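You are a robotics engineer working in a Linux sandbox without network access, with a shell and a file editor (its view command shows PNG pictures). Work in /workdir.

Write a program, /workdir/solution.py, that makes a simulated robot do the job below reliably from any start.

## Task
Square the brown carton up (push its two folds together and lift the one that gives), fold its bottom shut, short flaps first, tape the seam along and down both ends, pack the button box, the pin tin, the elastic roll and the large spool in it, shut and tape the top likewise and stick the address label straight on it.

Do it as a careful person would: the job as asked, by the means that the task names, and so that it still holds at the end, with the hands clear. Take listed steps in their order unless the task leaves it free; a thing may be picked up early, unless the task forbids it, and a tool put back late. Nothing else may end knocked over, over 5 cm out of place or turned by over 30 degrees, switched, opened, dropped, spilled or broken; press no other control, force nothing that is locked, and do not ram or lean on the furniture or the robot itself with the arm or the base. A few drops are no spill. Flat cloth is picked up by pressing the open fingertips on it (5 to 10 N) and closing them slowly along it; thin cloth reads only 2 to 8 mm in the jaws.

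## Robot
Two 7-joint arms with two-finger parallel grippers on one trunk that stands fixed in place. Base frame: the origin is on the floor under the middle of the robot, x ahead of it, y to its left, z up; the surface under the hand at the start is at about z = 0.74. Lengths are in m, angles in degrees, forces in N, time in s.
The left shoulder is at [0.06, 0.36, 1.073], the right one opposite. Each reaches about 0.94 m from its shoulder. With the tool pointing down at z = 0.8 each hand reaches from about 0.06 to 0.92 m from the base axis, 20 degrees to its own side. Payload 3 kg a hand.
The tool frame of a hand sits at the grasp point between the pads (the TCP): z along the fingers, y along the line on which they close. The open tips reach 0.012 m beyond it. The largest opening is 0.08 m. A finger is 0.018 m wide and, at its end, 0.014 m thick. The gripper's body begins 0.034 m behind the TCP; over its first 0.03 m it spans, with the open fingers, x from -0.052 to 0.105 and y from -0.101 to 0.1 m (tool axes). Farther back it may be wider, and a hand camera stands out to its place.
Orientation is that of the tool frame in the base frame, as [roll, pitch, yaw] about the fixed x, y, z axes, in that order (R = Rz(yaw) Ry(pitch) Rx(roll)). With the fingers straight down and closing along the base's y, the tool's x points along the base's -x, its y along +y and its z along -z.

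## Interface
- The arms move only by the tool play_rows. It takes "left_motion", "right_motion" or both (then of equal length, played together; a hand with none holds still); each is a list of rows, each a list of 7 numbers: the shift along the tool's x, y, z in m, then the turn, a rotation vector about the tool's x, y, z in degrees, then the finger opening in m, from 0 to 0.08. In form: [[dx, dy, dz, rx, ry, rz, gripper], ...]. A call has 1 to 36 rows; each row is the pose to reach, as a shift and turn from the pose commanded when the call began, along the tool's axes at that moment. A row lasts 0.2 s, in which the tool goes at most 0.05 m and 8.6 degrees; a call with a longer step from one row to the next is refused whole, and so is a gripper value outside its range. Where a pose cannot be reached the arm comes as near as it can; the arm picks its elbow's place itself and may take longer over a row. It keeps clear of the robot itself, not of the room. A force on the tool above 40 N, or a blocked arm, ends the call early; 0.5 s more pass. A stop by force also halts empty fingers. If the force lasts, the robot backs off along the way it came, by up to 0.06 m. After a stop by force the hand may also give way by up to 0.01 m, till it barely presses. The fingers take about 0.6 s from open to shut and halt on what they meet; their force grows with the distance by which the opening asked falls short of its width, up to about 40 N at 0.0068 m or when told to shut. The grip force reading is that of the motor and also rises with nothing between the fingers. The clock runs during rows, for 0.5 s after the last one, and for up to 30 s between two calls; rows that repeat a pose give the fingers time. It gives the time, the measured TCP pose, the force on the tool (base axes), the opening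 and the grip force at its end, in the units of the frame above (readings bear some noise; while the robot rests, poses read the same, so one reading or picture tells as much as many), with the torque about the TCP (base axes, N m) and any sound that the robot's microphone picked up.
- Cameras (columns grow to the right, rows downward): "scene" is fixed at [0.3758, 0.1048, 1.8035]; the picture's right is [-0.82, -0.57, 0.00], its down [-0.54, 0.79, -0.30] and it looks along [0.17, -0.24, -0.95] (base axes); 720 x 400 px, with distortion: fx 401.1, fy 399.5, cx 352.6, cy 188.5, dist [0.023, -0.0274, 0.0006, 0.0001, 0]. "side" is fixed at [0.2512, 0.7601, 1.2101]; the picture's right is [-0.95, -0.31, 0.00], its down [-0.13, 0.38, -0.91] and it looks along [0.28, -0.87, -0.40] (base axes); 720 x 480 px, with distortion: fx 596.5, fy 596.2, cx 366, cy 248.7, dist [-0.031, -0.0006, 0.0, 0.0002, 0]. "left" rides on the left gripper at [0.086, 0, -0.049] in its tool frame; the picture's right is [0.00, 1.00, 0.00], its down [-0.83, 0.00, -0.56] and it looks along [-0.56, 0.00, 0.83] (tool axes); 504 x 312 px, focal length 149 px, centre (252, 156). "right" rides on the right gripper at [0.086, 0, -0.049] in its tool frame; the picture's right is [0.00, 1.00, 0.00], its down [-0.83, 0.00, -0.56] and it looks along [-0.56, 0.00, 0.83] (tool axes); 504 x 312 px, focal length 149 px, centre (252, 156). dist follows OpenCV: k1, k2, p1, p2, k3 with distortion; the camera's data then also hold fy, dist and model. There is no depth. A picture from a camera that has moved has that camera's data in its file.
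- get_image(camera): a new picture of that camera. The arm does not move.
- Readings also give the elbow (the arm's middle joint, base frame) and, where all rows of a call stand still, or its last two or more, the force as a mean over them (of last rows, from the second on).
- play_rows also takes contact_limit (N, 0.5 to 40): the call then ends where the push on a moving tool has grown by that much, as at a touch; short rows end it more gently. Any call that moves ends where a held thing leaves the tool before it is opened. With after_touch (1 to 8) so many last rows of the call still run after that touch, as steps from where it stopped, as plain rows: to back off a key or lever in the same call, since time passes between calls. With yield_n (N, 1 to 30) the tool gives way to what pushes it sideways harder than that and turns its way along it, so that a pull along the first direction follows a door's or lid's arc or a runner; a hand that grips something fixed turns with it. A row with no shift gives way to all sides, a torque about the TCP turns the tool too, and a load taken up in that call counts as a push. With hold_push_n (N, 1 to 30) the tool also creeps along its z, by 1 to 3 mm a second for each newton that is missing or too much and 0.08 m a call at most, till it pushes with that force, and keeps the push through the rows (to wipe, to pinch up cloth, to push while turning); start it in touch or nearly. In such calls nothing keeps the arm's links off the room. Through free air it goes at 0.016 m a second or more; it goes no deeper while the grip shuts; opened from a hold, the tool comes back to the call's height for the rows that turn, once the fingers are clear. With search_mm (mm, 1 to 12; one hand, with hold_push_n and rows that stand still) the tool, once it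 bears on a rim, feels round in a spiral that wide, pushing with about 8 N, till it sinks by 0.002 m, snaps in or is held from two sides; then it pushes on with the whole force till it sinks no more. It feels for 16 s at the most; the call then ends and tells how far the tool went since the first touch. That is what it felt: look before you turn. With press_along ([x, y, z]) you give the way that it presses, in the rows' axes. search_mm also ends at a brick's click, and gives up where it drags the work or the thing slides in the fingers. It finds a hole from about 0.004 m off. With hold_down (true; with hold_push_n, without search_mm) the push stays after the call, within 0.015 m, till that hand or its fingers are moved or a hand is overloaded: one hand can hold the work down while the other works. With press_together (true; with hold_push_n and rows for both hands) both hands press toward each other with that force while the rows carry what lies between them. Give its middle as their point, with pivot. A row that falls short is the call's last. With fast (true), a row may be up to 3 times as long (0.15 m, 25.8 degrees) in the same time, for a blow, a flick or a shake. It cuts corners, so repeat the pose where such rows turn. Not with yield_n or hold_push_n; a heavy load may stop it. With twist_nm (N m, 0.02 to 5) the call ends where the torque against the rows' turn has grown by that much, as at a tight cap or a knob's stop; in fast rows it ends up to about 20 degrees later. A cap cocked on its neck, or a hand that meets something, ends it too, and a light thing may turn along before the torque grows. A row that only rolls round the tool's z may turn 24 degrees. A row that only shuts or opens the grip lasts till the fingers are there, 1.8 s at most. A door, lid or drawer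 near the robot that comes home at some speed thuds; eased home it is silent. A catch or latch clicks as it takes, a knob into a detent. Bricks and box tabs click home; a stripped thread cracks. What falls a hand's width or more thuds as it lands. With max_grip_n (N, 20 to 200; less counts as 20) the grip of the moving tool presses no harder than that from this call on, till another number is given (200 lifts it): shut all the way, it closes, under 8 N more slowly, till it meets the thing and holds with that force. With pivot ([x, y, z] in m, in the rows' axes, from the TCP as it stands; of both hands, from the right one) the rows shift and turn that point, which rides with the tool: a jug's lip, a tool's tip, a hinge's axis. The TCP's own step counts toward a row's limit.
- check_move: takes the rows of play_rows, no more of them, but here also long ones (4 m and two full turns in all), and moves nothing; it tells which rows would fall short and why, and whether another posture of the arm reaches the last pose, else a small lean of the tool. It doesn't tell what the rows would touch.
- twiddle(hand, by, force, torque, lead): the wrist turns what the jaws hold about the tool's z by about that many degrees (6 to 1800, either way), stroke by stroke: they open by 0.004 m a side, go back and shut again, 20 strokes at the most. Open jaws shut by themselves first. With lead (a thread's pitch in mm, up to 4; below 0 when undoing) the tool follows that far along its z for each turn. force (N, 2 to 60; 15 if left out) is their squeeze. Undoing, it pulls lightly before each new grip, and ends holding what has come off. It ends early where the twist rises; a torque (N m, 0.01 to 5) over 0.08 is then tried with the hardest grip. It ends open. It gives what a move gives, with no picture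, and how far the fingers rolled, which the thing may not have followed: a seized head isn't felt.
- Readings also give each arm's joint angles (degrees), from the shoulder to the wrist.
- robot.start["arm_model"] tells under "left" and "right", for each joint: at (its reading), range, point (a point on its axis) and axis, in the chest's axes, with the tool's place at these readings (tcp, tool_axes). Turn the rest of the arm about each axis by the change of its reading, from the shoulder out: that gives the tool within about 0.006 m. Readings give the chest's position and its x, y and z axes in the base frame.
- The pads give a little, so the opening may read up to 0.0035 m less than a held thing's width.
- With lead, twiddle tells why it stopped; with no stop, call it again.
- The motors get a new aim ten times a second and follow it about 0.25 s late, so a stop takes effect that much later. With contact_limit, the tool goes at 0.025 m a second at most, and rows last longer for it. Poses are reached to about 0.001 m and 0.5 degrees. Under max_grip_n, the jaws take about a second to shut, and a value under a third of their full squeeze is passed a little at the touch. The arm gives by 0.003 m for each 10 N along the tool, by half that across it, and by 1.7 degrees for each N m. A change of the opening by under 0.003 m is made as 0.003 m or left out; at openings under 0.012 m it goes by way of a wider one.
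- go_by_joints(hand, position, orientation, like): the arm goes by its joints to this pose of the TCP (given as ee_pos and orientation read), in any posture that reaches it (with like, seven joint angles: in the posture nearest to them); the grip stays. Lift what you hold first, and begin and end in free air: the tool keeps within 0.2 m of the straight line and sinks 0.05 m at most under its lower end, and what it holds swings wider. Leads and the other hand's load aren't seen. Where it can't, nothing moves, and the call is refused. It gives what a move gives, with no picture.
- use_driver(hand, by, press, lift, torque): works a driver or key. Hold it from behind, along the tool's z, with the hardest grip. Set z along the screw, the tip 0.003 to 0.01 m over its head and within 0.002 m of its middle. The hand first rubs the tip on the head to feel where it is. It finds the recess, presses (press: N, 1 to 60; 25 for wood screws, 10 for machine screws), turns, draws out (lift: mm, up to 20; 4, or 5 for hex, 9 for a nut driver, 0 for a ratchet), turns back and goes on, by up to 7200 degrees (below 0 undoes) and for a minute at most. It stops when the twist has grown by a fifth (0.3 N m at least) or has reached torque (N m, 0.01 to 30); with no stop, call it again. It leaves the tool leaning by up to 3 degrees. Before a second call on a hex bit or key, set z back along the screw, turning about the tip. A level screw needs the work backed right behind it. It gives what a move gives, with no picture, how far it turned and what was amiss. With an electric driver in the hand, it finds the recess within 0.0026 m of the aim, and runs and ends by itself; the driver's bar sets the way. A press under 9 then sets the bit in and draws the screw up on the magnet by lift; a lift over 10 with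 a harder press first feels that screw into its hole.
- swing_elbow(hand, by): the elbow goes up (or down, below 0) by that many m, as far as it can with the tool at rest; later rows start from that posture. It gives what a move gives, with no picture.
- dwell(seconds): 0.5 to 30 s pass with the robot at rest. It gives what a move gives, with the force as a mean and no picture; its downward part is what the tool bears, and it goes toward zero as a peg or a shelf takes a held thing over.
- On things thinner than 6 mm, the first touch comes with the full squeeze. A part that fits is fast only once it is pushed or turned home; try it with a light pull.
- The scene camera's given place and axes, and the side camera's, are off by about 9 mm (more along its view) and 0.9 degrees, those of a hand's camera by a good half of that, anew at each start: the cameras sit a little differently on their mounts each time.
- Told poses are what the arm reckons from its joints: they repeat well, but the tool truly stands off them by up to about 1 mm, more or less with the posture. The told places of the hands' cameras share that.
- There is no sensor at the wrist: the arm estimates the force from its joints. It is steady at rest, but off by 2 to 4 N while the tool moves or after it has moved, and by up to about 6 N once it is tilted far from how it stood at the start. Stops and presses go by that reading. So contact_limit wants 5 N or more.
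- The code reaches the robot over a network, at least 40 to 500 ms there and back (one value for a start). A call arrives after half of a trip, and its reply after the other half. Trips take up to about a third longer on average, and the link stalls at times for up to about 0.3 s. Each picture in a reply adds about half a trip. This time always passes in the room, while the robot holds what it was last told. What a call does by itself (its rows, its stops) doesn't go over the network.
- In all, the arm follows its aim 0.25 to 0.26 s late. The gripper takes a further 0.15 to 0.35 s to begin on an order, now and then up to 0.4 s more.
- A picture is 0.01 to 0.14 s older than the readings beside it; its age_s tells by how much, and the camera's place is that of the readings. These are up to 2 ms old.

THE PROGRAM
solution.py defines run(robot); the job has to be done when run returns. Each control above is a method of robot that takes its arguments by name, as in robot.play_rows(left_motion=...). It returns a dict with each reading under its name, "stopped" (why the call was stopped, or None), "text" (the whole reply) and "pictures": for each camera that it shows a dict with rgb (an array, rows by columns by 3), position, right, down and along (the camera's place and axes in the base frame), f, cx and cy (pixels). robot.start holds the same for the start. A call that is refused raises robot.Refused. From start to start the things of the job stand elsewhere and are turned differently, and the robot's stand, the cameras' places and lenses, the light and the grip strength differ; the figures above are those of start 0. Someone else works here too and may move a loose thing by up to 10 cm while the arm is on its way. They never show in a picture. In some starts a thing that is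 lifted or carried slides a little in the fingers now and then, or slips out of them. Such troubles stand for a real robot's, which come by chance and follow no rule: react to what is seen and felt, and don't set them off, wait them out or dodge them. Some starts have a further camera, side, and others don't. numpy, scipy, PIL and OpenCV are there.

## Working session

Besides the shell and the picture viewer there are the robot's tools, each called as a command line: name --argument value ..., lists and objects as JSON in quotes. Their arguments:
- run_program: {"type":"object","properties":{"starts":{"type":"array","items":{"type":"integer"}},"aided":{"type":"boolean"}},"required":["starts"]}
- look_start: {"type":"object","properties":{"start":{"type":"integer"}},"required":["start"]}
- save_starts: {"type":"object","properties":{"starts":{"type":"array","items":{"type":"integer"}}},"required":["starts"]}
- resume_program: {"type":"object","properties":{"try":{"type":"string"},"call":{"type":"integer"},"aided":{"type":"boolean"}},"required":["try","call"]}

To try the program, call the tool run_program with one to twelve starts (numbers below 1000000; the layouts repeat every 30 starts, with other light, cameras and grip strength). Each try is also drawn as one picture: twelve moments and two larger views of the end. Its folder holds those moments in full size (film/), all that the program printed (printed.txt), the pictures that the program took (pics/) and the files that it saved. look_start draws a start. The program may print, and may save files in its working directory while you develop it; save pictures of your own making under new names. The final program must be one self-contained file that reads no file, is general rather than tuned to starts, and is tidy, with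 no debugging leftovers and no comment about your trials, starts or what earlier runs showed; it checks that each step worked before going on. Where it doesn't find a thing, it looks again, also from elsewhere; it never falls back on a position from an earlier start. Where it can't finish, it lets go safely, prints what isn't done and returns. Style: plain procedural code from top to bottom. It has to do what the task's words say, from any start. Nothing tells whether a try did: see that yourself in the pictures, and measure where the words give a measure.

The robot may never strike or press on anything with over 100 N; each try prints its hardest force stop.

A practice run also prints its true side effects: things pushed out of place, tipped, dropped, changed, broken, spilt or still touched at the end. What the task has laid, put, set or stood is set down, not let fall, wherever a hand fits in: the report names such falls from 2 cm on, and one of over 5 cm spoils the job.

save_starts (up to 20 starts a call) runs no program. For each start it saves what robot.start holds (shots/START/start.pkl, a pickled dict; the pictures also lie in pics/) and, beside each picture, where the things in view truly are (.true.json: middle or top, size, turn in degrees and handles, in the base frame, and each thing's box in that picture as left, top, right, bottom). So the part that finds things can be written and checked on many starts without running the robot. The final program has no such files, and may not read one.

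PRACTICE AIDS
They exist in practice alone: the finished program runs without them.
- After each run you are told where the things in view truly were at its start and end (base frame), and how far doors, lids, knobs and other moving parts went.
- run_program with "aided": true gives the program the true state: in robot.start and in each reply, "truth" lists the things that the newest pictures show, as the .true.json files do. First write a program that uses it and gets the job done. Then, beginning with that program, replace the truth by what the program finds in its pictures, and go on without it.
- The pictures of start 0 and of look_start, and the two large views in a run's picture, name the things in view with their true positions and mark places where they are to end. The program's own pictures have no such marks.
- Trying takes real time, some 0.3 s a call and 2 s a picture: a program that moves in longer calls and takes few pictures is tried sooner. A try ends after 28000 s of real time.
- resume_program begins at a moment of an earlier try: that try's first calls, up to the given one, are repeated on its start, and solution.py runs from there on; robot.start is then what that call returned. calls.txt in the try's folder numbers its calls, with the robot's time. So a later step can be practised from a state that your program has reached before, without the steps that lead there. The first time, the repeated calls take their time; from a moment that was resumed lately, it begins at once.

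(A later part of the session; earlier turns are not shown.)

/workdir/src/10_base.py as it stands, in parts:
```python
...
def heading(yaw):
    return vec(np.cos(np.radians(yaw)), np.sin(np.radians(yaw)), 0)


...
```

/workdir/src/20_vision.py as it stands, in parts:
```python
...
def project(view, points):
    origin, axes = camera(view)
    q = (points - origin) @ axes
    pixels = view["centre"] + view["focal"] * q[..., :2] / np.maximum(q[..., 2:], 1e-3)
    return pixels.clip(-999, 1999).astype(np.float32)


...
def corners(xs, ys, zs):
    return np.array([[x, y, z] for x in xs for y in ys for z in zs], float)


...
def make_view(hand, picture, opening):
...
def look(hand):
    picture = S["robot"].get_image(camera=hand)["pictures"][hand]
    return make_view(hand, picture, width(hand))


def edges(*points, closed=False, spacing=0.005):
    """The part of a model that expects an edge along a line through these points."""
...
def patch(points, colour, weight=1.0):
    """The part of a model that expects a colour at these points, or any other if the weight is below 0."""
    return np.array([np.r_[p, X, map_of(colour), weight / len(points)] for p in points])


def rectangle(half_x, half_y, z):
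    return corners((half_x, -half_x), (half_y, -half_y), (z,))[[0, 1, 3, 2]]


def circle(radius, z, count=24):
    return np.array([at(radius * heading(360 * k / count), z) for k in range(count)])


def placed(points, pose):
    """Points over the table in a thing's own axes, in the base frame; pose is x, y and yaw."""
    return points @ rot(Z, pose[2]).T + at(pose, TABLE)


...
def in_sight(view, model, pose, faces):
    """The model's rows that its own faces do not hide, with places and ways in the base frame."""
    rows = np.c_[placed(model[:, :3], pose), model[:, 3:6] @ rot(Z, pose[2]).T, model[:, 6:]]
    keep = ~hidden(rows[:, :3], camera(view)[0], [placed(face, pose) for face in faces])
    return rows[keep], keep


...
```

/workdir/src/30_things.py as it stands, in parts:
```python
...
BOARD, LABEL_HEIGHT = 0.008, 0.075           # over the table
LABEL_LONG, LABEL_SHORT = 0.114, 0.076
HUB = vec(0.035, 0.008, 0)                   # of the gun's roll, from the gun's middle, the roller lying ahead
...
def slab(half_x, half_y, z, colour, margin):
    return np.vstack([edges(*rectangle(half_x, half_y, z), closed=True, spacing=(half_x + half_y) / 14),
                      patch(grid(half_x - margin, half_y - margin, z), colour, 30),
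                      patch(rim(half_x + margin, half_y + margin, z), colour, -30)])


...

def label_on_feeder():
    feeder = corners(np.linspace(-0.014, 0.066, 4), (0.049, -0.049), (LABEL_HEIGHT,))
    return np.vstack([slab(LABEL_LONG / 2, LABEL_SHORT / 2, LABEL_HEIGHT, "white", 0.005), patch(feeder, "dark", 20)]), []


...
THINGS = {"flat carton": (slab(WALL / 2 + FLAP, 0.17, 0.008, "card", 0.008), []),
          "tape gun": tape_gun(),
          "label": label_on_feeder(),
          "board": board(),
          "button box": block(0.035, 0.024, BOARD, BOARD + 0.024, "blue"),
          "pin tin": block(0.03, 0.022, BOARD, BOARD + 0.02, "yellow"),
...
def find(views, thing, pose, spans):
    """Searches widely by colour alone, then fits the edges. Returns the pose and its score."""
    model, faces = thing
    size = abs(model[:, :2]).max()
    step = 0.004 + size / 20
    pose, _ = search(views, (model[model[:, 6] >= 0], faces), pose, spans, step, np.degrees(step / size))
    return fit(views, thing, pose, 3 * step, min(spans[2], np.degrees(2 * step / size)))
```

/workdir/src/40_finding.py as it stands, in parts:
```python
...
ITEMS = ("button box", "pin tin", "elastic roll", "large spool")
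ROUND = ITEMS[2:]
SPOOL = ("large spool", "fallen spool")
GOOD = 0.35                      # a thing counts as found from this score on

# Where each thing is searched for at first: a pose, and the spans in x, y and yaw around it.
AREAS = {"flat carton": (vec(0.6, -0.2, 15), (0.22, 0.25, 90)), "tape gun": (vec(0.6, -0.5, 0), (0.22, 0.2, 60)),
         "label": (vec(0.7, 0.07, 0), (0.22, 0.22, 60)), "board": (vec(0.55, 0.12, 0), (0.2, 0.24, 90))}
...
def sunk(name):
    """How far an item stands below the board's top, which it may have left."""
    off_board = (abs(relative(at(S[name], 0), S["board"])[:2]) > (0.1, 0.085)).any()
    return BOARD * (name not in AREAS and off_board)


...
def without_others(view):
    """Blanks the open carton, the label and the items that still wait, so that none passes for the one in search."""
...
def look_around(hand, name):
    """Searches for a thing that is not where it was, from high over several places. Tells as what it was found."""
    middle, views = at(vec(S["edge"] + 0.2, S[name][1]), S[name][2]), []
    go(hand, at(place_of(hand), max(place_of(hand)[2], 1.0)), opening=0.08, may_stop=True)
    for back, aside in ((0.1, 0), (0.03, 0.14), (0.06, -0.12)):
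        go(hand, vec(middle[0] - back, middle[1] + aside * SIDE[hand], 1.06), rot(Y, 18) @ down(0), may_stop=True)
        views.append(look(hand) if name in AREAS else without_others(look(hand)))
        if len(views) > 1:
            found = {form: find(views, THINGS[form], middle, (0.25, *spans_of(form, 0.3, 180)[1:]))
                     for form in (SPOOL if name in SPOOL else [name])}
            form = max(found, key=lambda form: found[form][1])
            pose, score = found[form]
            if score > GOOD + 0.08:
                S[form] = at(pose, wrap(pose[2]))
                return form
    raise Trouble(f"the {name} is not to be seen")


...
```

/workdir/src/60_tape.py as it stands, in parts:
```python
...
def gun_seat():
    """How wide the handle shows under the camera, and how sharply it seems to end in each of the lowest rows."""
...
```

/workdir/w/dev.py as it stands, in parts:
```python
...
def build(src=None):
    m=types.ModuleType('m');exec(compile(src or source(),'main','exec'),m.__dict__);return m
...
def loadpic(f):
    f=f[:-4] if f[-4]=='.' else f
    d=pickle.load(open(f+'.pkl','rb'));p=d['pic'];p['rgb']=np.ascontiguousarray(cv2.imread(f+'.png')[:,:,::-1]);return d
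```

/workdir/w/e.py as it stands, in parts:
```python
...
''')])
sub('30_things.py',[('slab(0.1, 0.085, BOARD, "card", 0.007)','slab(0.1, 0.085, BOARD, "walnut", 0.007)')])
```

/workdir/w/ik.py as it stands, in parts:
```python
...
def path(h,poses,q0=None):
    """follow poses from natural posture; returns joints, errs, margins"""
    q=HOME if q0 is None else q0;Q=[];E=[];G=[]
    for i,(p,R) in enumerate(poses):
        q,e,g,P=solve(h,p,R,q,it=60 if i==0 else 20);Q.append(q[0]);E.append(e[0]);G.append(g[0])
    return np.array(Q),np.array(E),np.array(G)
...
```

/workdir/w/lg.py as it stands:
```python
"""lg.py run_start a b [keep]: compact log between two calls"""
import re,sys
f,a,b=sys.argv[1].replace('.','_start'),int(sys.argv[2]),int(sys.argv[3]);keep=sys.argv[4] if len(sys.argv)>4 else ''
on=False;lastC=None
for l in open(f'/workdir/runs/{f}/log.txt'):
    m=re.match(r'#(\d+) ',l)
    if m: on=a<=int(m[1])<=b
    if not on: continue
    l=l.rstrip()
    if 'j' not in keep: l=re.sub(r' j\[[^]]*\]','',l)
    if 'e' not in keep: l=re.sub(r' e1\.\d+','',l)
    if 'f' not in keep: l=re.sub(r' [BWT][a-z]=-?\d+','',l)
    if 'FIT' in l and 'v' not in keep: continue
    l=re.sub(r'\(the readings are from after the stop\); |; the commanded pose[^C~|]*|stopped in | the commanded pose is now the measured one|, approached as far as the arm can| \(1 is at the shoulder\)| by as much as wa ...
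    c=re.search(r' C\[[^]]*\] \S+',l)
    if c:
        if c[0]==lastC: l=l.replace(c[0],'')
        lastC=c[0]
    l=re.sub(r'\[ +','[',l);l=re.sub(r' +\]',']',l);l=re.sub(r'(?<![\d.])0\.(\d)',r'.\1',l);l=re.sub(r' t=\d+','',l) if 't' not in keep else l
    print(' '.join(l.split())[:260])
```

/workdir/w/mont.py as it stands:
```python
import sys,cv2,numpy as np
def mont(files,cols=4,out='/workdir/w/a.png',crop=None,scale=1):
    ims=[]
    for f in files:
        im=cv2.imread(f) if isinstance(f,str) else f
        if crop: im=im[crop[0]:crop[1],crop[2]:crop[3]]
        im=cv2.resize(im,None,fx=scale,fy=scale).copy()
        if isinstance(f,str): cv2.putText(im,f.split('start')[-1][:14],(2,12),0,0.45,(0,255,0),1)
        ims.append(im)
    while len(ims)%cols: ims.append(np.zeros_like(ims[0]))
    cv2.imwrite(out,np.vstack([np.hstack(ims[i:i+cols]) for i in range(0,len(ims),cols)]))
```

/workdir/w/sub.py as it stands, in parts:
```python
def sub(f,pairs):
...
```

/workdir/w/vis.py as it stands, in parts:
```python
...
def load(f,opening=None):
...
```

```bash
cd /workdir; python w/lg.py 096.48 120 127 j| cut -c1-200; python - <<'E'
import sys;sys.path.insert(0,'w')
from mont import mont
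import glob,cv2,numpy as np
f=[sorted(glob.glob(f'runs/096_start{s}/p*gun_seat.png'))[k] for s,k in((48,1),(48,3),(54,1),(55,1),(53,1),(51,1))]
mont([(255*(cv2.imread(x)/255)**0.4).astype(np.uint8) for x in f],3)
E
```

```text
#121 take_gun:1177 R[.656 -.515 .785] F[0 0 -5] w22.0 j[-23 37 8 111 -10 32 -31] C[.599,-.129,.861] 178/90 ~gun[.684,-.484,.789]/23/0
#122 take_gun:1178 R[.656 -.515 .865] F[0 0 -5] w22.0 j[-24 28 10 113 -7 40 -33] ~gun[.683,-.484,.857]/23/17
#123 bring_gun:1196 R[.521 -.401 1.08] F[0 1 -2] w22.0 j[-54 13 24 124 64 108 -48] ~gun[.558,-.393,1.098]/17/90
#124 bring_gun:1197 R[.81 -.205 1.144] F[-1 1 -2] w22.0 j[-23 47 32 69 70 80 81] ~gun[.82,-.197,1.105]/122/106
VAL gun_seat (201, 42, .59)
VAL sits_alike False
#126 bring_gun:1200 R[.52 -.401 1.08] F[0 2 -3] w22.0 j[-54 13 24 124 64 108 -48] ~gun[.557,-.393,1.097]/16/90
#127 put_back:251 R[.656 -.514 .796] F[0 0 0] w22.0 j[-24 36 9 112 -10 32 -31] ~gun[.684,-.483,.792]/23/9
```

View /workdir/w/a.png

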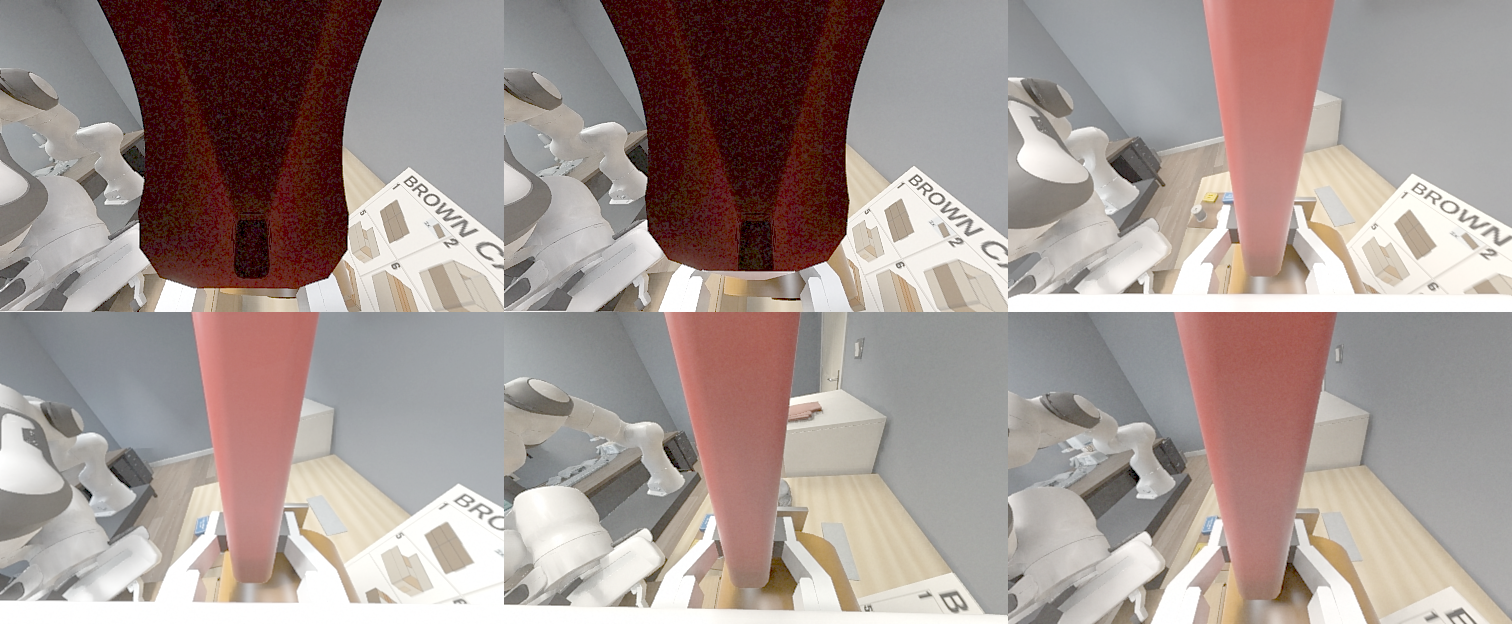

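```bash
cd /workdir; python w/lg.py 096.48 120 206 | grep "take_gun:117[78]\|bring_gun:1196" | sed 's/C\[[^]]*\] [^ ]*//' | cut -c1-110; python - <<'E'
import pickle,glob,sys
sys.path.insert(0,'w')
for d in sorted(glob.glob('runs/09[06]_start*')):
    try: c=pickle.load(open(d+'/cp_1.pkl','rb'))
    except: continue
    o=[]
    for k in range(2,12):
        try: r=pickle.load(open(d+f'/cp_{k}.pkl','rb'))['reply'];o.append(r['right_finger_force'])
        except: pass
    print(d[5:],o)
E
ls runs/096_start48 | grep -v "^p[0-9]\|cp_"; grep -c . runs/096_start48/calls.txt; sed -n 118,123p runs/096_start48/calls.txt
```

```text
#121 take_gun:1177 R[.656 -.515 .785] F[0 0 -5] w22.0  ~gun[.684,-.484,.789]/23/0
#122 take_gun:1178 R[.656 -.515 .865] F[0 0 -5] w22.0 ~gun[.683,-.484,.857]/23/17
#123 bring_gun:1196 R[.521 -.401 1.08] F[0 1 -2] w22.0 ~gun[.558,-.393,1.098]/17/90
#140 take_gun:1177 R[.656 -.516 .784] F[0 1 -3] w22.0 ~gun[.685,-.484,.788]/23/0
#141 take_gun:1178 R[.656 -.515 .864] F[-1 1 -4] w22.0 ~gun[.685,-.483,.868]/23/0
#142 bring_gun:1196 R[.521 -.4 1.079] F[0 1 -3] w22.0 ~gun[.558,-.392,1.097]/17/90
#159 take_gun:1177 R[.658 -.514 .784] F[1 0 -4] w22.0 ~gun[.686,-.483,.788]/23/0
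#160 take_gun:1178 R[.658 -.514 .864] F[-2 1 -5] w22.0 ~gun[.685,-.483,.868]/23/0
#161 bring_gun:1196 R[.521 -.4 1.08] F[0 0 -4] w22.0 ~gun[.558,-.393,1.097]/16/90
#178 take_gun:1177 R[.656 -.514 .784] F[0 0 -4] w22.0 ~gun[.685,-.482,.787]/23/1
#179 take_gun:1178 R[.656 -.514 .865] F[0 -1 -4] w22.0 ~gun[.685,-.483,.856]/23/17
#180 bring_gun:1196 R[.52 -.4 1.081] F[-1 0 -3] w22.0 ~gun[.558,-.392,1.098]/16/90
#197 take_gun:1177 R[.658 -.514 .784] F[1 -1 -4] w22.0 ~gun[.685,-.482,.788]/23/0
#198 take_gun:1178 R[.658 -.514 .865] F[-1 0 -5] w22.0 ~gun[.686,-.483,.865]/23/6
#199 bring_gun:1196 R[.52 -.4 1.08] F[0 3 -2] w22.0 ~gun[.557,-.394,1.097]/14/90
090_start32 [0.0, 0.0, 0.1, 0.1, 0.1, 0.1, 0.1, 0.1, 0.0, 0.2]
090_start33 [0.1, 0.1, 0.1, 0.0, 0.2]
090_start39 [0.1, 0.1, 0.1, 0.0, 0.0, 0.1, 0.1, 0.0, 0.0, 0.0]
090_start46 [0.1, 0.0, 0.0, 0.1, 0.0, 0.1, 0.1, 0.0, 0.2, 0.1]
090_start47 [0.1, 0.2, 0.1, 0.2, 0.0, 0.1, 0.2, 0.1, 0.0, 0.1]
090_start49 [0.1, 0.1, 0.0, 0.1, 0.1, 0.1, 0.0, 0.0, 0.2]
090_start50 [0.0, 0.1, 0.0]
090_start51 [0.1, 0.0, 0.1, 0.1, 0.1, 0.0]
096_start33 [0.0, 0.0, 0.0, 0.2, 0.0, 0.1, 0.1, 0.1]
096_start48 [0.0, 0.1, 0.0]
096_start50 [0.0, 0.0, 0.0, 0.2, 0.1, 0.1, 0.1, 0.1]
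096_start51 [0.1, 0.1, 0.1, 0.1, 0.1, 0.1, 0.3, 0.0, 0.2, 0.0]
096_start52 [0.1, 0.0, 0.0]
096_start53 [0.1, 0.1, 0.0, 0.1, 0.0, 0.1, 0.1, 0.0, 0.0, 0.1]
096_start54 [0.1, 0.0, 0.0, 0.1, 0.0, 0.1, 0.1, 0.1, 0.0, 0.0]
096_start55 [0.2, 0.0, 0.1, 0.0, 0.1, 0.0, 0.0, 0.0, 0.0, 0.1]
calls.txt
film
film.png
log.txt
pics
printed.txt
solution.py
208
118 249.6 s play_rows
119 252.1 s play_rows
120 252.3 s get_image
121 254.2 s play_rows
122 255.7 s play_rows
123 259.2 s play_rows
```

```bash
cd /workdir; grep -H "left the tool" runs/0[789]*/log.txt | grep "take_gun\|bring_gun\|tape_seam\|roll:\|cut:\|put_back" | sed 's/runs.//; s/.log.txt//; s/ j\[[^]]*\]//; s/; the commanded pose is now the measured one//; s/C\[[^]]*\] [^ ]*//; s/ [BWT][a-z]=-\?[0-9]*//g; s/stopped in//; s/(right hand): the held thing left the tool//; s/F\[[^]]*\]//' | cut -c1-170; echo; for d in runs/09[06]_start* runs/08[5-8]_start*; do n=$(grep -c "left the tool\|sits_alike False" $d/log.txt 2>/dev/null); echo -n "${d#runs/}:$n "; done; cat src/70_pack.py src/80_label.py
```

```text
070_start0:#233 t=617 tape_seam:500 R[ 0.597 -0.288 1.133]  w0.0 e1.36 !! heard: thud |  row 10  
086_start33:#180 t=391 tape_seam:1126 R[ 0.548 -0.455 0.928]  w0.0 e1.37 !! heard: thud |  row 4  
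088_start39:#186 t=355 take_gun:1152 R[ 0.676 -0.589 0.86 ]  w0.0 e1.29 !!  row 4   ~gun[0.704,-0.604,0.769]/23/0
088_start46:#142 t=315 bring_gun:1170 R[ 0.591 -0.44 0.87 ]  w0.0 e1.35 !! heard: thud |  row 1   ~gun[0.616,-0.452,0.786]/22/90
090_start33:#152 t=317 put_back:239 R[ 0.565 -0.479 0.838]  w0.0 e1.35 !! heard: thud |  row 14   ~gun[0.565,-0.478,0.769]/14/0
090_start46:#384 t=863 take_gun:1160 R[ 0.591 -0.44 0.863]  w0.0 e1.35 !!  row 4   ~gun[0.612,-0.436,0.769]/7/0
090_start50:#124 t=266 bring_gun:1178 R[ 0.475 -0.543 0.866]  w0.0 e1.38 !!  row 1   ~gun[0.494,-0.574,0.769]/28/0
096_start52:#124 t=271 bring_gun:1196 R[ 0.486 -0.481 1.046]  w0.0 e1.37 !! heard: thud |  row 13   ~gun[0.486,-0.382,0.789]/16/90

090_start32:1 090_start33:1 090_start39:3 090_start46:7 090_start47:4 090_start49:4 090_start50:2 090_start51:2 096_start33:5 096_start48:5 096_start50:4 096_start51:2 096_start52:2 096_start53:3 096_start54:3 096_start55:3 085_start28:0 086_start32:5 086_start33:2 086_start34:3 086_start35:1 086_start36:1 086_start37:1 086_start39:4 086_start41:4 086_start43:0 086_start46:0 087_start32:3 087_start33:0 087_start39:1 088_start32:2 088_start33:0 088_start36:4 088_start37:1 088_start39:2 088_start43:0 088_start46:3 088_start58:0 # ---------------------------------------------------------------- packing

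RIM = TABLE + UPRIGHT

# Each item's width in the jaws, its height, where it is gripped (behind its middle and below its top),
# the grip's pose in the carton, and the item's colour with the least share of the floor that it covers.
PACKING = {"button box": (0.048, 0.024, (0.012, 0.001), vec(0.046, 0.012, 0), ("blue", 0.03)),
           "pin tin": (0.044, 0.02, (0.012, 0.0005), vec(-0.046, 0.014, -180), ("yellow", 0.01)),
           "elastic roll": (0.054, 0.024, (0, 0.001), vec(-0.002, -0.022, -45), ("grey", 0.03)),
           "large spool": (0.04, 0.056, (0, 0.006), vec(-0.002, 0.029, -45), ("grey", 0.03)),
           "fallen spool": (0.056, 0.04, (0, 0.008), vec(0.003, 0.012, 0), ("grey", 0.03))}


def spread_long_flaps():
    """Bends both long flaps far out and down, so that they stay level and a hand can come down to the rim."""
    middle, yaw = S["carton"], S["carton"][2]

    def pose(angle, gap=0.0, rise=0.0):
        poses = {}
        for hand in HANDS:
            outward = SIDE[hand] * heading(yaw + 90)
            R = rot(heading(yaw), -SIDE[hand] * 15) @ down(yaw - SIDE[hand] * 90)
            poses[hand] = on_flap(at(middle, RIM + rise) + outward * HALF_SHORT, -outward, angle, 0.052, R, gap)
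        return poses

    both([pose(0, -0.05, 0.12), pose(0, 0.012, 0.04)])
    both([pose(0, 0.012)], step=0.015)
    both([pose(a) for a in np.linspace(0, 156, 24)], step=0.008, hold=15)
    both([pose(a) for a in np.linspace(156, 80, 10)] + [pose(80, 0.02, 0.1)], step=0.02)


def raise_long_flap(side):
    """Stands a level long flap up again, turning it about its hinge between the right fingers."""
    hinge, yaw = placed(vec(0.03, side * (HALF_SHORT - 0.004), UPRIGHT), S["carton"]), S["carton"][2]

    def way(angle):
        return rot(heading(yaw), side * angle) @ Z

    def pose(angle, lean, depth):
        """The flap's edge on the outer finger, depth from its tip; angle and lean count inwards from the upright."""
        gap = 0.025 * np.tan(np.radians(lean - angle))
        p = hinge + FLAP * way(angle) + (TIP - depth) * way(lean) + gap / 2 * way(lean + 90)
        return p, rot(heading(yaw), side * lean) @ down(yaw)

    move(right=[(at(pose(-87, -32, -0.1)[0], 1.0), None, 0.066), pose(-87, -32, -0.1), pose(-87, -32, -0.015)])
    go("right", *pose(-87, -32, 0.026), step=0.012)
    go("right", opening=0.039, hold=2)
    move(right=[pose(-32 - np.degrees(np.arctan((g - CARD) / 0.025)), -32, 0.023) + (g,)
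                for g in np.linspace(0.033, 0.013, 6)], step=0.003)
    go("right", *pose(-32, -32, 0.021), 0.0, step=0.004, hold=3)
    if not 0.001 < width("right") < 0.008:
        raise Trouble("the long flap is not between the fingers")
    move(right=[pose(a, a, 0.021) for a in range(-22, 29, 10)], turn=5, hold=20, may_stop=True)
    move(right=[pose(a, a, 0.021) for a in (15, 0, -12)])
    go("right", opening=0.04, hold=2)
    go("right", *pose(-12, -12, -0.08))


def clearance(p, R, opening, points):
    """How far the fingers, the body and the camera of a hand stay from these points."""
    q = (points - p) @ R
    q[:, 1] = abs(q[:, 1])
    parts = (((0, opening / 2 + 0.01, -0.012), (0.01, 0.01, 0.024)), ((-0.012, 0, -0.066), (0.04, 0.1, 0.03)),
             ((0.07, 0, -0.066), (0.04, 0.022, 0.03)))
    return min((abs(q - middle) - half).max(1).min() for middle, half in parts)


def item_grip(hand, name, rise):
    """The hand rise over its grip on an item, turned and leant so that it clears everything around."""
    size, height, (behind, below) = PACKING[name][:3]
    around = np.vstack([placed(grid(0.07, 0.06, LABEL_HEIGHT, 15) + 0.014 * X, S["label"]),
                        placed(grid(HALF_LONG, HALF_SHORT + FLAP, UPRIGHT, 21), S["carton"]),
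                        *map(outline, S["waiting"])])
    first = wrap(SIDE[hand] * S[name][2] + 45, 180) - 45
    yaws = (-45, -90, 0, -135, 45) if name in ROUND else [yaw for yaw in (first, first - 180) if yaw < 80]
    grips = [(at(S[name] - behind * heading(yaw), TABLE + BOARD - sunk(name) + height - below),
              rot(heading(yaw), lean) @ down(yaw)) for lean in (0, 8, -8) for yaw in SIDE[hand] * np.array(yaws)]
    p, R = max(grips, key=lambda grip: min(0.001, clearance(*grip, size + 0.02, around)))
    return p + rise * Z, R


def take_item(hand, name):
    """Grips an item lightly. Tells as what it was found."""
    for _ in range(3):
        name = close_in(hand, name, lambda name, rise: item_grip(hand, name, rise), (0.135, 0.045))
        size = PACKING[name][0]
        go(hand, *item_grip(hand, name, 0.03), size + 0.02, step=0.012)
        if not go(hand, *item_grip(hand, name, 0), step=0.006, hold=1, contact_limit=8, may_stop=True):
            go(hand, opening=0.0, hold=6, max_grip_n=20)
            if abs(width(hand) - size) < 0.007:
                S["picked"][hand] = S["pose"][hand]
                return name
            go(hand, opening=size + 0.02, hold=4)
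        shift(hand, 0.1 * Z)
    raise Trouble(f"the {name} does not come between the fingers")


def let_into_carton(hand, name):
    """Carries the held item over the carton and lets it in, as low as the hand can go."""
    size, height, _, goal, _ = PACKING[name]
    goal, carry = goal * (1, SIDE[hand], SIDE[hand]), RIM + 0.04 + height

    def over_carton(share, z, aside=0.0):
        return at(placed(at(goal * share, 0), S["carton"]) + aside * Y, z), down(S["carton"][2] + goal[2])

    shift(hand, 0.02 * Z, step=0.006)
    move(**{hand: [(at(place_of(hand), carry), None), over_carton(0.7, carry, 0.2), over_carton(0.7, carry)]},
         step=0.025)
    move(**{hand: [over_carton(0.7, RIM + 0.015), over_carton(1, RIM - 0.01)]}, step=0.012)
    for limit in (7, 12):
        go(hand, *over_carton(1, RIM - 0.04), step=0.003, contact_limit=limit, may_stop=True)
        if place_of(hand)[2] < RIM - 0.0325:
            break
    if place_of(hand)[2] - height > TABLE + 0.056:
        raise Trouble(f"the {name} does not go low enough into the carton")
    del S["picked"][hand]
    go(hand, opening=size + 0.006, hold=4, max_grip_n=200)
    move(**{hand: [over_carton(0.7, RIM + 0.015), over_carton(0.7, RIM + 0.055)]}, step=0.025)


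def colours_in_carton(hand):
    """Looks into the carton from above and tells how much of its floor shows each colour."""
    over = placed(vec(0.03, 0, 0.26), S["carton"])
    move(**{hand: [(at(place_of(hand), over[2]), None), (over, down(S["carton"][2]), 0.08)]})
    view = look(hand)
    shift(hand, 0.2 * Y)
    floor = project(view, placed(grid(HALF_LONG - 0.006, HALF_SHORT - 0.006, 0.025, 40), S["carton"]))
    return {colour: np.mean(sample(view["maps"][map_of(colour)], floor) > 0) for colour in COLOURS}


def pack(hand, name, before):
    """Puts an item in the carton. Takes and returns the shares of the colours to be seen in there."""
    colour, least = PACKING[name][4]
    S["waiting"].remove(name)
    for _ in range(4):
        name = take_item(hand, name)
        try:
            let_into_carton(hand, name)
            return colours_in_carton(hand)
        except Lost:
            S["picked"].pop(hand, None)
        S[name] = at(place_of(hand), S[name][2])
        now = colours_in_carton(hand)
        if now[colour] > before.get(colour, 0) + least:
            return now
        name = look_around(hand, name)
    raise Trouble(f"the {name} keeps slipping")
# ---------------------------------------------------------------- labelling

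LABEL_END = 0.038                # the part of the label that is turned up in the grip
TAKING_POSTURE, LAYING_POSTURE = (20, 30, 10, 120, -115, 36, 45), (56, 38, 0, 98, -80, 40, 32)


def label_hold(bend, yaw):
    """The left fingers over and under the label's end, which is turned up at the point bend."""
    R = aim(yaw, 38) @ rot(Z, -90)
    return bend - (TIP + 0.021) * R[:, 2], R


def take_label():
    """Pinches the end that stands over the feeder's edge and peels the label off."""
    def viewpoint(name, rise):
        return placed(vec(-0.06, 0, rise), S[name]), aim(S[name][2], 72)

    close_in("left", "label", viewpoint, (0.21, 0.15))
    shift("left", 0.05 * Z)
    yaw, along = S["label"][2], heading(S["label"][2])
    bend = placed(vec(LABEL_END - LABEL_LONG / 2, 0, LABEL_HEIGHT), S["label"])
    reach("left", *label_hold(bend - 0.08 * along + 0.1 * Z, yaw), TAKING_POSTURE)
    go("left", *label_hold(bend - 0.04 * along, yaw), 0.058)
    go("left", *label_hold(bend, yaw), step=0.008, hold=1)
    go("left", opening=0.0, hold=5)
    far = bend + (LABEL_LONG - LABEL_END) * along
    move(left=[label_hold(far - rot(heading(yaw + 90), a) @ (far - bend), yaw) for a in (10, 20, 30, 40)]
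         + [label_hold(bend + 0.025 * along + 0.08 * Z, yaw)], step=0.007)
    shift("left", 0.08 * Z - np.clip(place_of("left")[0] - 0.62, 0, 0.12) * X, step=0.02)


def lay_label():
    """Lays the label on lengthwise, far end first, holds that end down, lets go and presses it on all over."""
    middle, yaw, top = S["carton"], S["carton"][2], RIM + 0.0005
    along, across = heading(yaw), heading(yaw + 90)
    far = at(middle, top) + LABEL_LONG / 2 * along

    def hold(angle, rise=0.0):
        return label_hold(far + rise * Z - rot(across, angle) @ along * (LABEL_LONG - LABEL_END - 0.001), yaw)

    def presser(s, height, opening=0.0, lean=0):
        R = rot(across, lean) @ down(yaw + 180)
        return at(middle, top + height) + s * along - lowest_point(R, opening), R, opening

    reach("left", *hold(52, 0.07), LAYING_POSTURE)
    go("left", *hold(52, 0.01), step=0.025)
    move(left=[hold(a) for a in (52, 42, 32, 22, 12, 4)], step=0.006, hold=1)
    reach("right", *presser(0.07, 0.1, 0.0, 15)[:2])
    go("right", *presser(0.04, 0.012, 0.02, 15), step=0.025)
    go("right", *presser(0.04, -0.003, 0.02, 15), step=0.004, hold=1)
    go("left", opening=0.012, hold=4)
    shift("left", -0.025 * along, step=0.004)
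    shift("left", -0.02 * along + 0.025 * Z, step=0.02, may_stop=True)
    shift("left", 0.16 * across + 0.05 * Z, may_stop=True)
    rest("left")
    go("right", *presser(0.04, 0.015, 0.02, 15), step=0.01)
    for opening in (0.0, 0.042):
        move(right=[presser(s, height, opening) for s in np.linspace(0.046, -0.046, 5)
                    for height in (0.018, 0.004, -0.003, -0.003, -0.003, 0.018)], step=0.025)
    go("right", *presser(0, 0.12, 0.042))


def label_is_straight(views):
    label = slab(LABEL_LONG / 2, LABEL_SHORT / 2, UPRIGHT + CARD / 2, "white", 0.005), []
    pose, score = fit(views, label, S["carton"], 0.03, 15)
    return score > GOOD and abs(pose[2] - S["carton"][2]) < 6
```

```bash
cd /workdir; python - <<'E'
import pickle,glob,sys
sys.path.insert(0,'w')
from mont import mont
import cv2,numpy as np
for f in ['runs/096_start52/p117_r_still_there.pkl','runs/096_start52/p129_r_look_around.pkl',sorted(glob.glob('runs/088_start46/p*look_around.pkl'))[-1]]:
    print(pickle.load(open(f,'rb'))['truth']['red tape gun'])
print(glob.glob('runs/088_start46/p1[45]*.png'),glob.glob('runs/096_start52/film/*'))
a=sorted(glob.glob('runs/088_start46/p*look_around.png'))[-3:]
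def crop(f,x,y): return cv2.resize(cv2.imread(f)[max(y,0):y+180,x:x+180],None,fx=3,fy=3,interpolation=cv2.INTER_CUBIC)
mont(a+['runs/096_start52/p115_r_still_there.png','runs/096_start52/p117_r_still_there.png','runs/096_start52/p129_r_look_around.png'],3)
E
```

```text
{'name': 'red tape gun', 'centre': [0.572, -0.633, 0.769], 'size': [0.307, 0.125, 0.058], 'yaw': -6.0, 'tilt': 0, 'foot_top_z': [0.74, 0.798], 'handles': [[0.478, -0.641, 0.769]]}
{'name': 'red tape gun', 'centre': [0.486, -0.382, 0.789], 'size': [0.307, 0.125, 0.058], 'yaw': 16.0, 'tilt': 90, 'foot_top_z': [0.676, 0.903], 'handles': [[0.397, -0.408, 0.772]]}
{'name': 'red tape gun', 'centre': [0.616, -0.452, 0.786], 'size': [0.307, 0.125, 0.058], 'yaw': 22.0, 'tilt': 90, 'foot_top_z': [0.706, 0.865], 'handles': [[0.532, -0.486, 0.758]]}
['runs/088_start46/p150_l_trouble.png', 'runs/088_start46/p149_r_look_around.png', 'runs/088_start46/p145_r_look_around.png', 'runs/088_start46/p151_r_trouble.png', 'runs/088_start46/p147_r_look_around.png'] ['runs/096_start52/film/06_127s.png', 'runs/096_start52/film/07_153s.png', 'runs/096_start52/film/03_63s.png', 'runs/096_start52/film/09_207s.png', 'runs/096_start52/film/00_0s.png', 'runs/096_start52/film/08_183s.png', 'runs/096_start52/film/02_51s.png', 'runs/096_start52/film/10_252s.png', 'runs/096_start52/film/05_105s.png', 'runs/096_start52/film/04_85s.png', 'runs/096_start52/film/01_33s.png', 'runs/096_start52/film/11_285s.png']
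```

View /workdir/w/a.png

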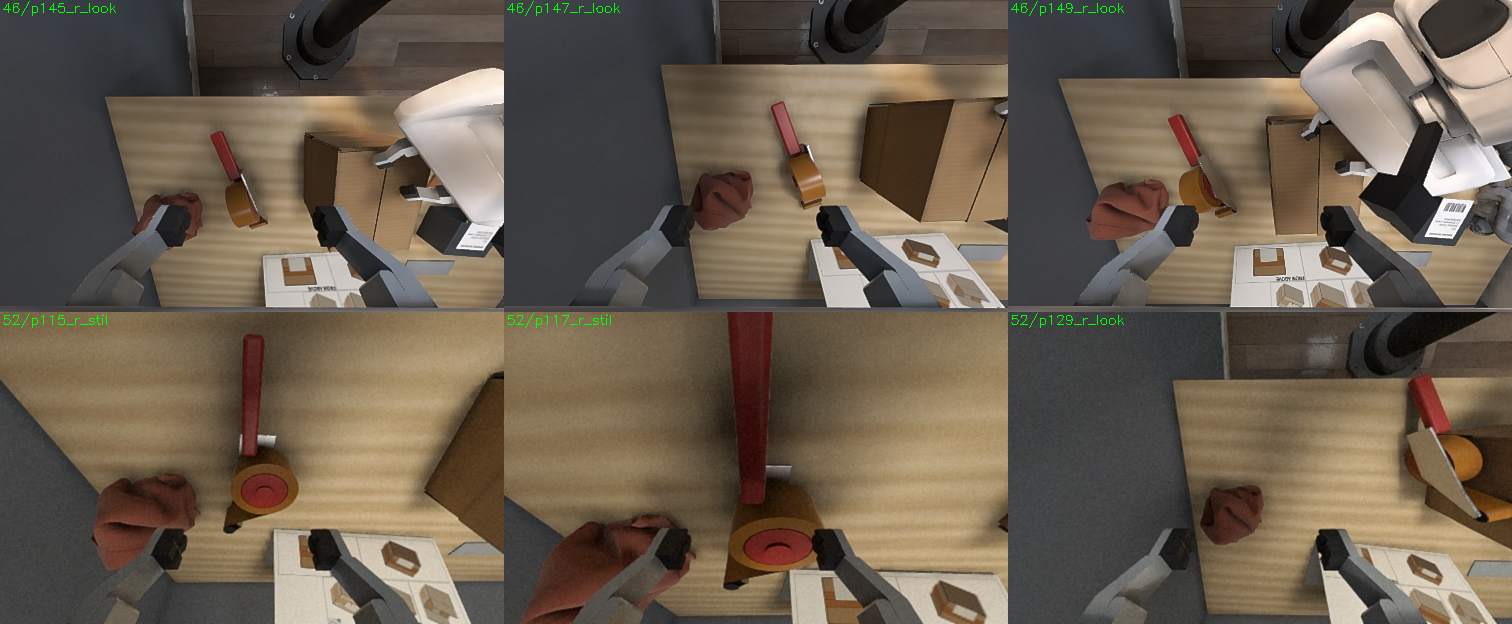

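```bash
cd /workdir; cat w/sub.py w/head.py | head -50; sed -n 14,36p src/30_things.py; cat > w/edge.py <<'E'
import sys;sys.path.insert(0,'/workdir/w')
import dev,glob,cv2,numpy as np
from mont import mont
m=dev.build()
def views(files):
    V=[]
    for f in files:
        d=dev.loadpic(f);m.S.update(d['state']);V.append(m.make_view(d['hand'],d['pic'],d['width']))
    t=d['truth']['red tape gun'];return V,m.vec(*t['centre'][:2],t['yaw'])
def draw(v,thing,pose,k=4,half=70):
    c=m.project(v,m.placed(m.vec(0,0,0.04)[None],pose))[0];x,y=[int(np.clip(a-half,0,n-2*half)) for a,n in zip(c,(504,312))]
    im=cv2.resize(v['rgb'][y:y+2*half,x:x+2*half,::-1].astype(np.uint8),None,fx=k,fy=k,interpolation=cv2.INTER_CUBIC)
    rows,_=m.in_sight(v,thing[0],pose,thing[1])
    for r,p in zip(rows,m.project(v,rows[:,:3])):
        cv2.circle(im,tuple(int(a) for a in (p-(x,y)+.5)*k),2,(0,255,0) if r[6]<0 else (255,255,0) if r[7]>0 else (255,0,255),-1)
    return im
CASES={'gun, plate on the left':sorted(glob.glob('/workdir/runs/088_start46/p14*look_around.png')),'gun, plate on the right':sorted(glob.glob('/workdir/runs/096_start52/p1[23]*look_around.png'))}
if __name__=='__main__':
    ims=[]
    for name,files in CASES.items():
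        V,pose=views(files)
        ims+=[draw(v,m.THINGS[name],pose) for v in V]
        for n in (2,3):
          for form in m.GUN:
            p,s=m.find(V[:n],m.THINGS[form],m.vec(m.S['edge']+.2,m.S['tape gun'][1],m.S['tape gun'][2]),(.25,.3,180));print(name,n,form,round(s,2),np.round(p-pose,3))
    mont(ims,3)
E
python - <<'E'
import sys;sys.path.insert(0,'/workdir/w')
from sub import sub
sub('30_things.py',[('def label_on_feeder():','''def gun_on_edge(side, pitch, height):
    """The gun standing on an edge, its plate on the left (side is 1) or on the right, its front raised by pitch."""
    def stood(points):
        return (points - 0.029 * Z) @ (rot(Y, -pitch) @ rot(X, 90 * side)).T + height * Z

    def arc(z, spread):
        return stood(HUB + [at(0.054 * heading(side * (90 - pitch) + a), z) for a in np.linspace(-spread, spread, 9)])

    def handle(xs, zs):
        return stood(corners(xs, (-0.0172 + side * 0.006,), zs))

    roll = np.vstack([arc(z, 55) for z in (0.016, 0.03, 0.044)])
    model = np.vstack([edges(*arc(0.054, 70)), edges(*handle((-0.025, -0.15), (0.013, 0.045))[[0, 2, 3, 1]]),
                       patch(handle(np.linspace(-0.14, -0.04, 6), (0.022, 0.036)), "red", 25),
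                       patch(handle((-0.14, -0.1, -0.06), (-0.012, 0.07)), "red", -10),
                       patch(roll, "amber", 25), patch(roll, "red", -10),
                       patch(stood(HUB + circle(0.022, 0.056, 8)), "red", 15),
                       patch(stood(HUB + circle(0.012, 0, 8)), "amber", -15)])
    return model, [stood(HUB + rectangle(0.042, 0.042, z)) for z in (0.004, 0.052)]


def label_on_feeder():'''),
('''          "label": label_on_feeder(),''','''          "gun, plate on the left": gun_on_edge(1, 6, 0.046),
          "gun, plate on the right": gun_on_edge(-1, 22, 0.049),
          "label": label_on_feeder(),'''),
('''    return np.vstack([slab(LABEL_LONG / 2, LABEL_SHORT / 2, LABEL_HEIGHT, "white", 0.005), patch(feeder, "dark", 20)]), []''',
'''    label = slab(LABEL_LONG / 2, LABEL_SHORT / 2, LABEL_HEIGHT, "white", 0.005)
    return np.vstack([label, patch(feeder, "dark", 20)]), []''')])
sub('40_finding.py',[('''SPOOL = ("large spool", "fallen spool")
''','''SPOOL = ("large spool", "fallen spool")
GUN = ("tape gun", "gun, plate on the left", "gun, plate on the right")
'''),('BOARD * (name not in AREAS and off_board)','BOARD * (name in ITEMS + SPOOL and off_board)'),
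('views.append(look(hand) if name in AREAS else without_others(look(hand)))','views.append(without_others(look(hand)) if name in ITEMS + SPOOL else look(hand))'),
('for form in (SPOOL if name in SPOOL else [name])}','for form in (SPOOL if name in SPOOL else GUN if name in GUN else [name])}')])
E
python w/edge.py
```

```text
def sub(f,pairs):
    s=open('/workdir/src/'+f).read()
    for a,b in pairs:
        if isinstance(a,tuple):
            i=s.index(a[0]);j=s.index(a[1],i) if a[1] else len(s);s=s[:i]+b+s[j:]
        else:
            assert s.count(a)==1,(f,a,s.count(a));s=s.replace(a,b)
    open('/workdir/src/'+f,'w').write(s)
import sys;sys.path.insert(0,'/workdir/w')
import dev,aid
m=dev.build();globals().update({k:v for k,v in m.__dict__.items() if k[:2]!='__'})
def setup(robot,cp=None):
    global spy
    spy=dev.Spy(robot,m)
    if cp: dev.restore(spy,'/workdir/runs/'+cp)
    else: begin(spy)
    return spy
def shot(tag,*hs):
    spy.tag=tag
    o=[spy.get_image(camera=h)['pictures'][h] for h in hs];spy.tag='';return o
def W(): 
    w=[t['now'] for n,t in spy.now.items() if n.endswith('wall') and 'now' in t];return min(min(x,180-x) for x in w) if w else None
def adopt(robot,cp,n,openings):
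    """resume between checkpoints"""
    global spy
    import pickle
    spy=dev.Spy(robot,m);d=pickle.load(open('/workdir/runs/'+cp,'rb'));T=d.pop('_truth');T.update(spy.now);spy.truth=T;spy.n=n;S.update(d);begin(spy);S['opening']=dict(zip(HANDS,openings));return spy


def sides(low, high):
    """The faces between two rectangles that lie one over the other."""
    return [np.array([low[k - 1], low[k], high[k], high[k - 1]]) for k in range(4)]


def on_face(face):
    shares = (0.08, 0.36, 0.64, 0.92)
    return np.array([face[0] + a * (face[1] - face[0]) + b * (face[3] - face[0]) for a in shares for b in shares])


def slab(half_x, half_y, z, colour, margin):
    return np.vstack([edges(*rectangle(half_x, half_y, z), closed=True, spacing=(half_x + half_y) / 14),
                      patch(grid(half_x - margin, half_y - margin, z), colour, 30),
                      patch(rim(half_x + margin, half_y + margin, z), colour, -30)])


def block(half_x, half_y, foot, top, colour):
    low, high = rectangle(half_x, half_y, foot), rectangle(half_x, half_y, top)
    model = np.vstack([edges(*high, closed=True), edges(*low, closed=True),
                       patch(grid(half_x - 0.004, half_y - 0.004, top), colour, 40),
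                       patch(rim(half_x + 0.005, half_y + 0.005, top), colour, -20),
gun, plate on the left 2 tape gun 0.05 [   0.042    0.262 -153.207]
gun, plate on the left 2 gun, plate on the left 0.65 [-0.002 -0.002 -0.253]
gun, plate on the left 2 gun, plate on the right 0.58 [-0.002 -0.001 -0.369]
gun, plate on the left 3 tape gun 0.15 [ 0.002  0.006 -8.024]
gun, plate on the left 3 gun, plate on the left 0.71 [-0.002 -0.002 -0.206]
gun, plate on the left 3 gun, plate on the right 0.54 [ 0.001  0.001 -0.788]
gun, plate on the right 2 tape gun 0.25 [ 0.003  0.054 14.547]
gun, plate on the right 2 gun, plate on the left 0.5 [-0.011  0.027 11.277]
gun, plate on the right 2 gun, plate on the right 0.77 [ 0.001  0.002 -1.848]
gun, plate on the right 3 tape gun 0.25 [-0.003  0.046 13.266]
gun, plate on the right 3 gun, plate on the left 0.5 [-0.002 -0.001 -1.046]
gun, plate on the right 3 gun, plate on the right 0.78 [-0.001  0.    -0.778]
```

View /workdir/w/a.png

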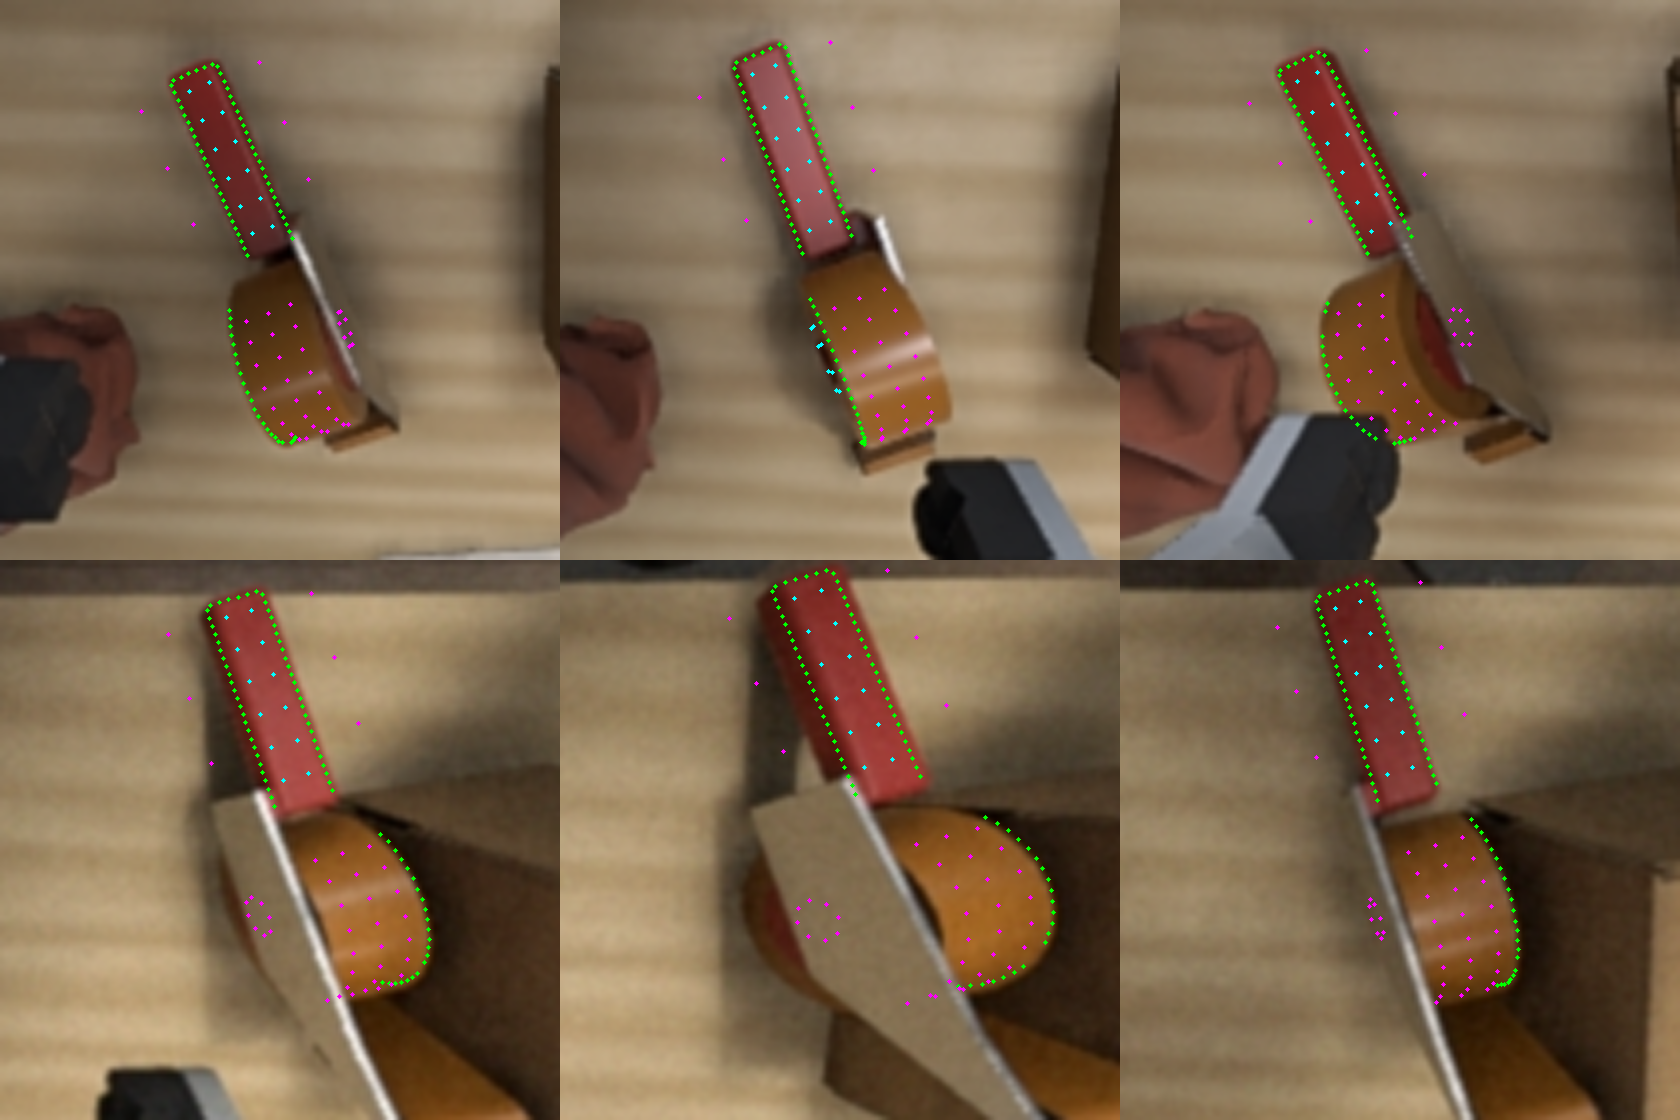

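```bash
cd /workdir; python - <<'E'
import sys;sys.path.insert(0,'/workdir/w')
from sub import sub
sub('30_things.py',[('''                       patch(stood(HUB + circle(0.022, 0.056, 8)), "red", 15),
''','''                       patch(stood(corners((0.11, 0.135), (-0.05,), (0.02, 0.035, 0.048))), "amber", 20),
                       patch(stood(HUB + circle(0.022, 0.056, 8)), "red", 15),
''')])
E
cat > w/edge2.py <<'E'
from edge import *
import re
C=dict(CASES)
for r in('090_start33','090_start46','090_start50','088_start39'):
    fs=[f for f in sorted(glob.glob(f'/workdir/runs/{r}/p*_r_look_around.png'))]
    if fs: C[r]=fs[:2]
for name,files in C.items():
    V,pose=views(files)
    for n in range(2,len(V)+1):
        o=[]
        for form in m.GUN:
            p,s=m.find(V[:n],m.THINGS[form],m.vec(m.S['edge']+.2,m.S['tape gun'][1],m.S['tape gun'][2]),(.25,.3,180));o.append('%.2f %s'%(s,np.round(p-pose,3)))
        print(name,n,*o)
E
cd w; time python edge2.py
```

```text
gun, plate on the left 2 0.05 [   0.042    0.262 -153.207] 0.66 [-0.002 -0.002 -0.263] 0.49 [-0.002 -0.001 -0.369]
gun, plate on the left 3 0.15 [ 0.002  0.006 -8.024] 0.70 [-0.002 -0.002 -0.206] 0.44 [ 0.     0.001 -0.836]
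gun, plate on the right 2 0.25 [ 0.003  0.054 14.547] 0.42 [-0.02   0.033 15.782] 0.79 [ 0.001  0.002 -1.848]
gun, plate on the right 3 0.25 [-0.003  0.046 13.266] 0.43 [-0.014  0.029 17.22 ] 0.79 [-0.001  0.    -0.778]
090_start33 2 0.69 [ 0.001 -0.     0.281] 0.26 [  0.022   0.121 102.469] 0.15 [ -0.024   0.186 -16.853]
090_start46 2 0.79 [0.    0.001 0.008] 0.30 [  0.002   0.083 129.412] 0.32 [   0.256    0.195 -111.999]
090_start50 2 0.73 [-0.     0.001  0.742] 0.24 [  0.172   0.303 138.178] 0.40 [   0.262    0.228 -135.326]
088_start39 2 0.80 [0.    0.    0.144] 0.19 [ -0.051   0.194 114.809] 0.20 [ -0.15    0.276 -36.487]
real	0m34.478s
user	0m37.400s
sys	0m1.927s
```

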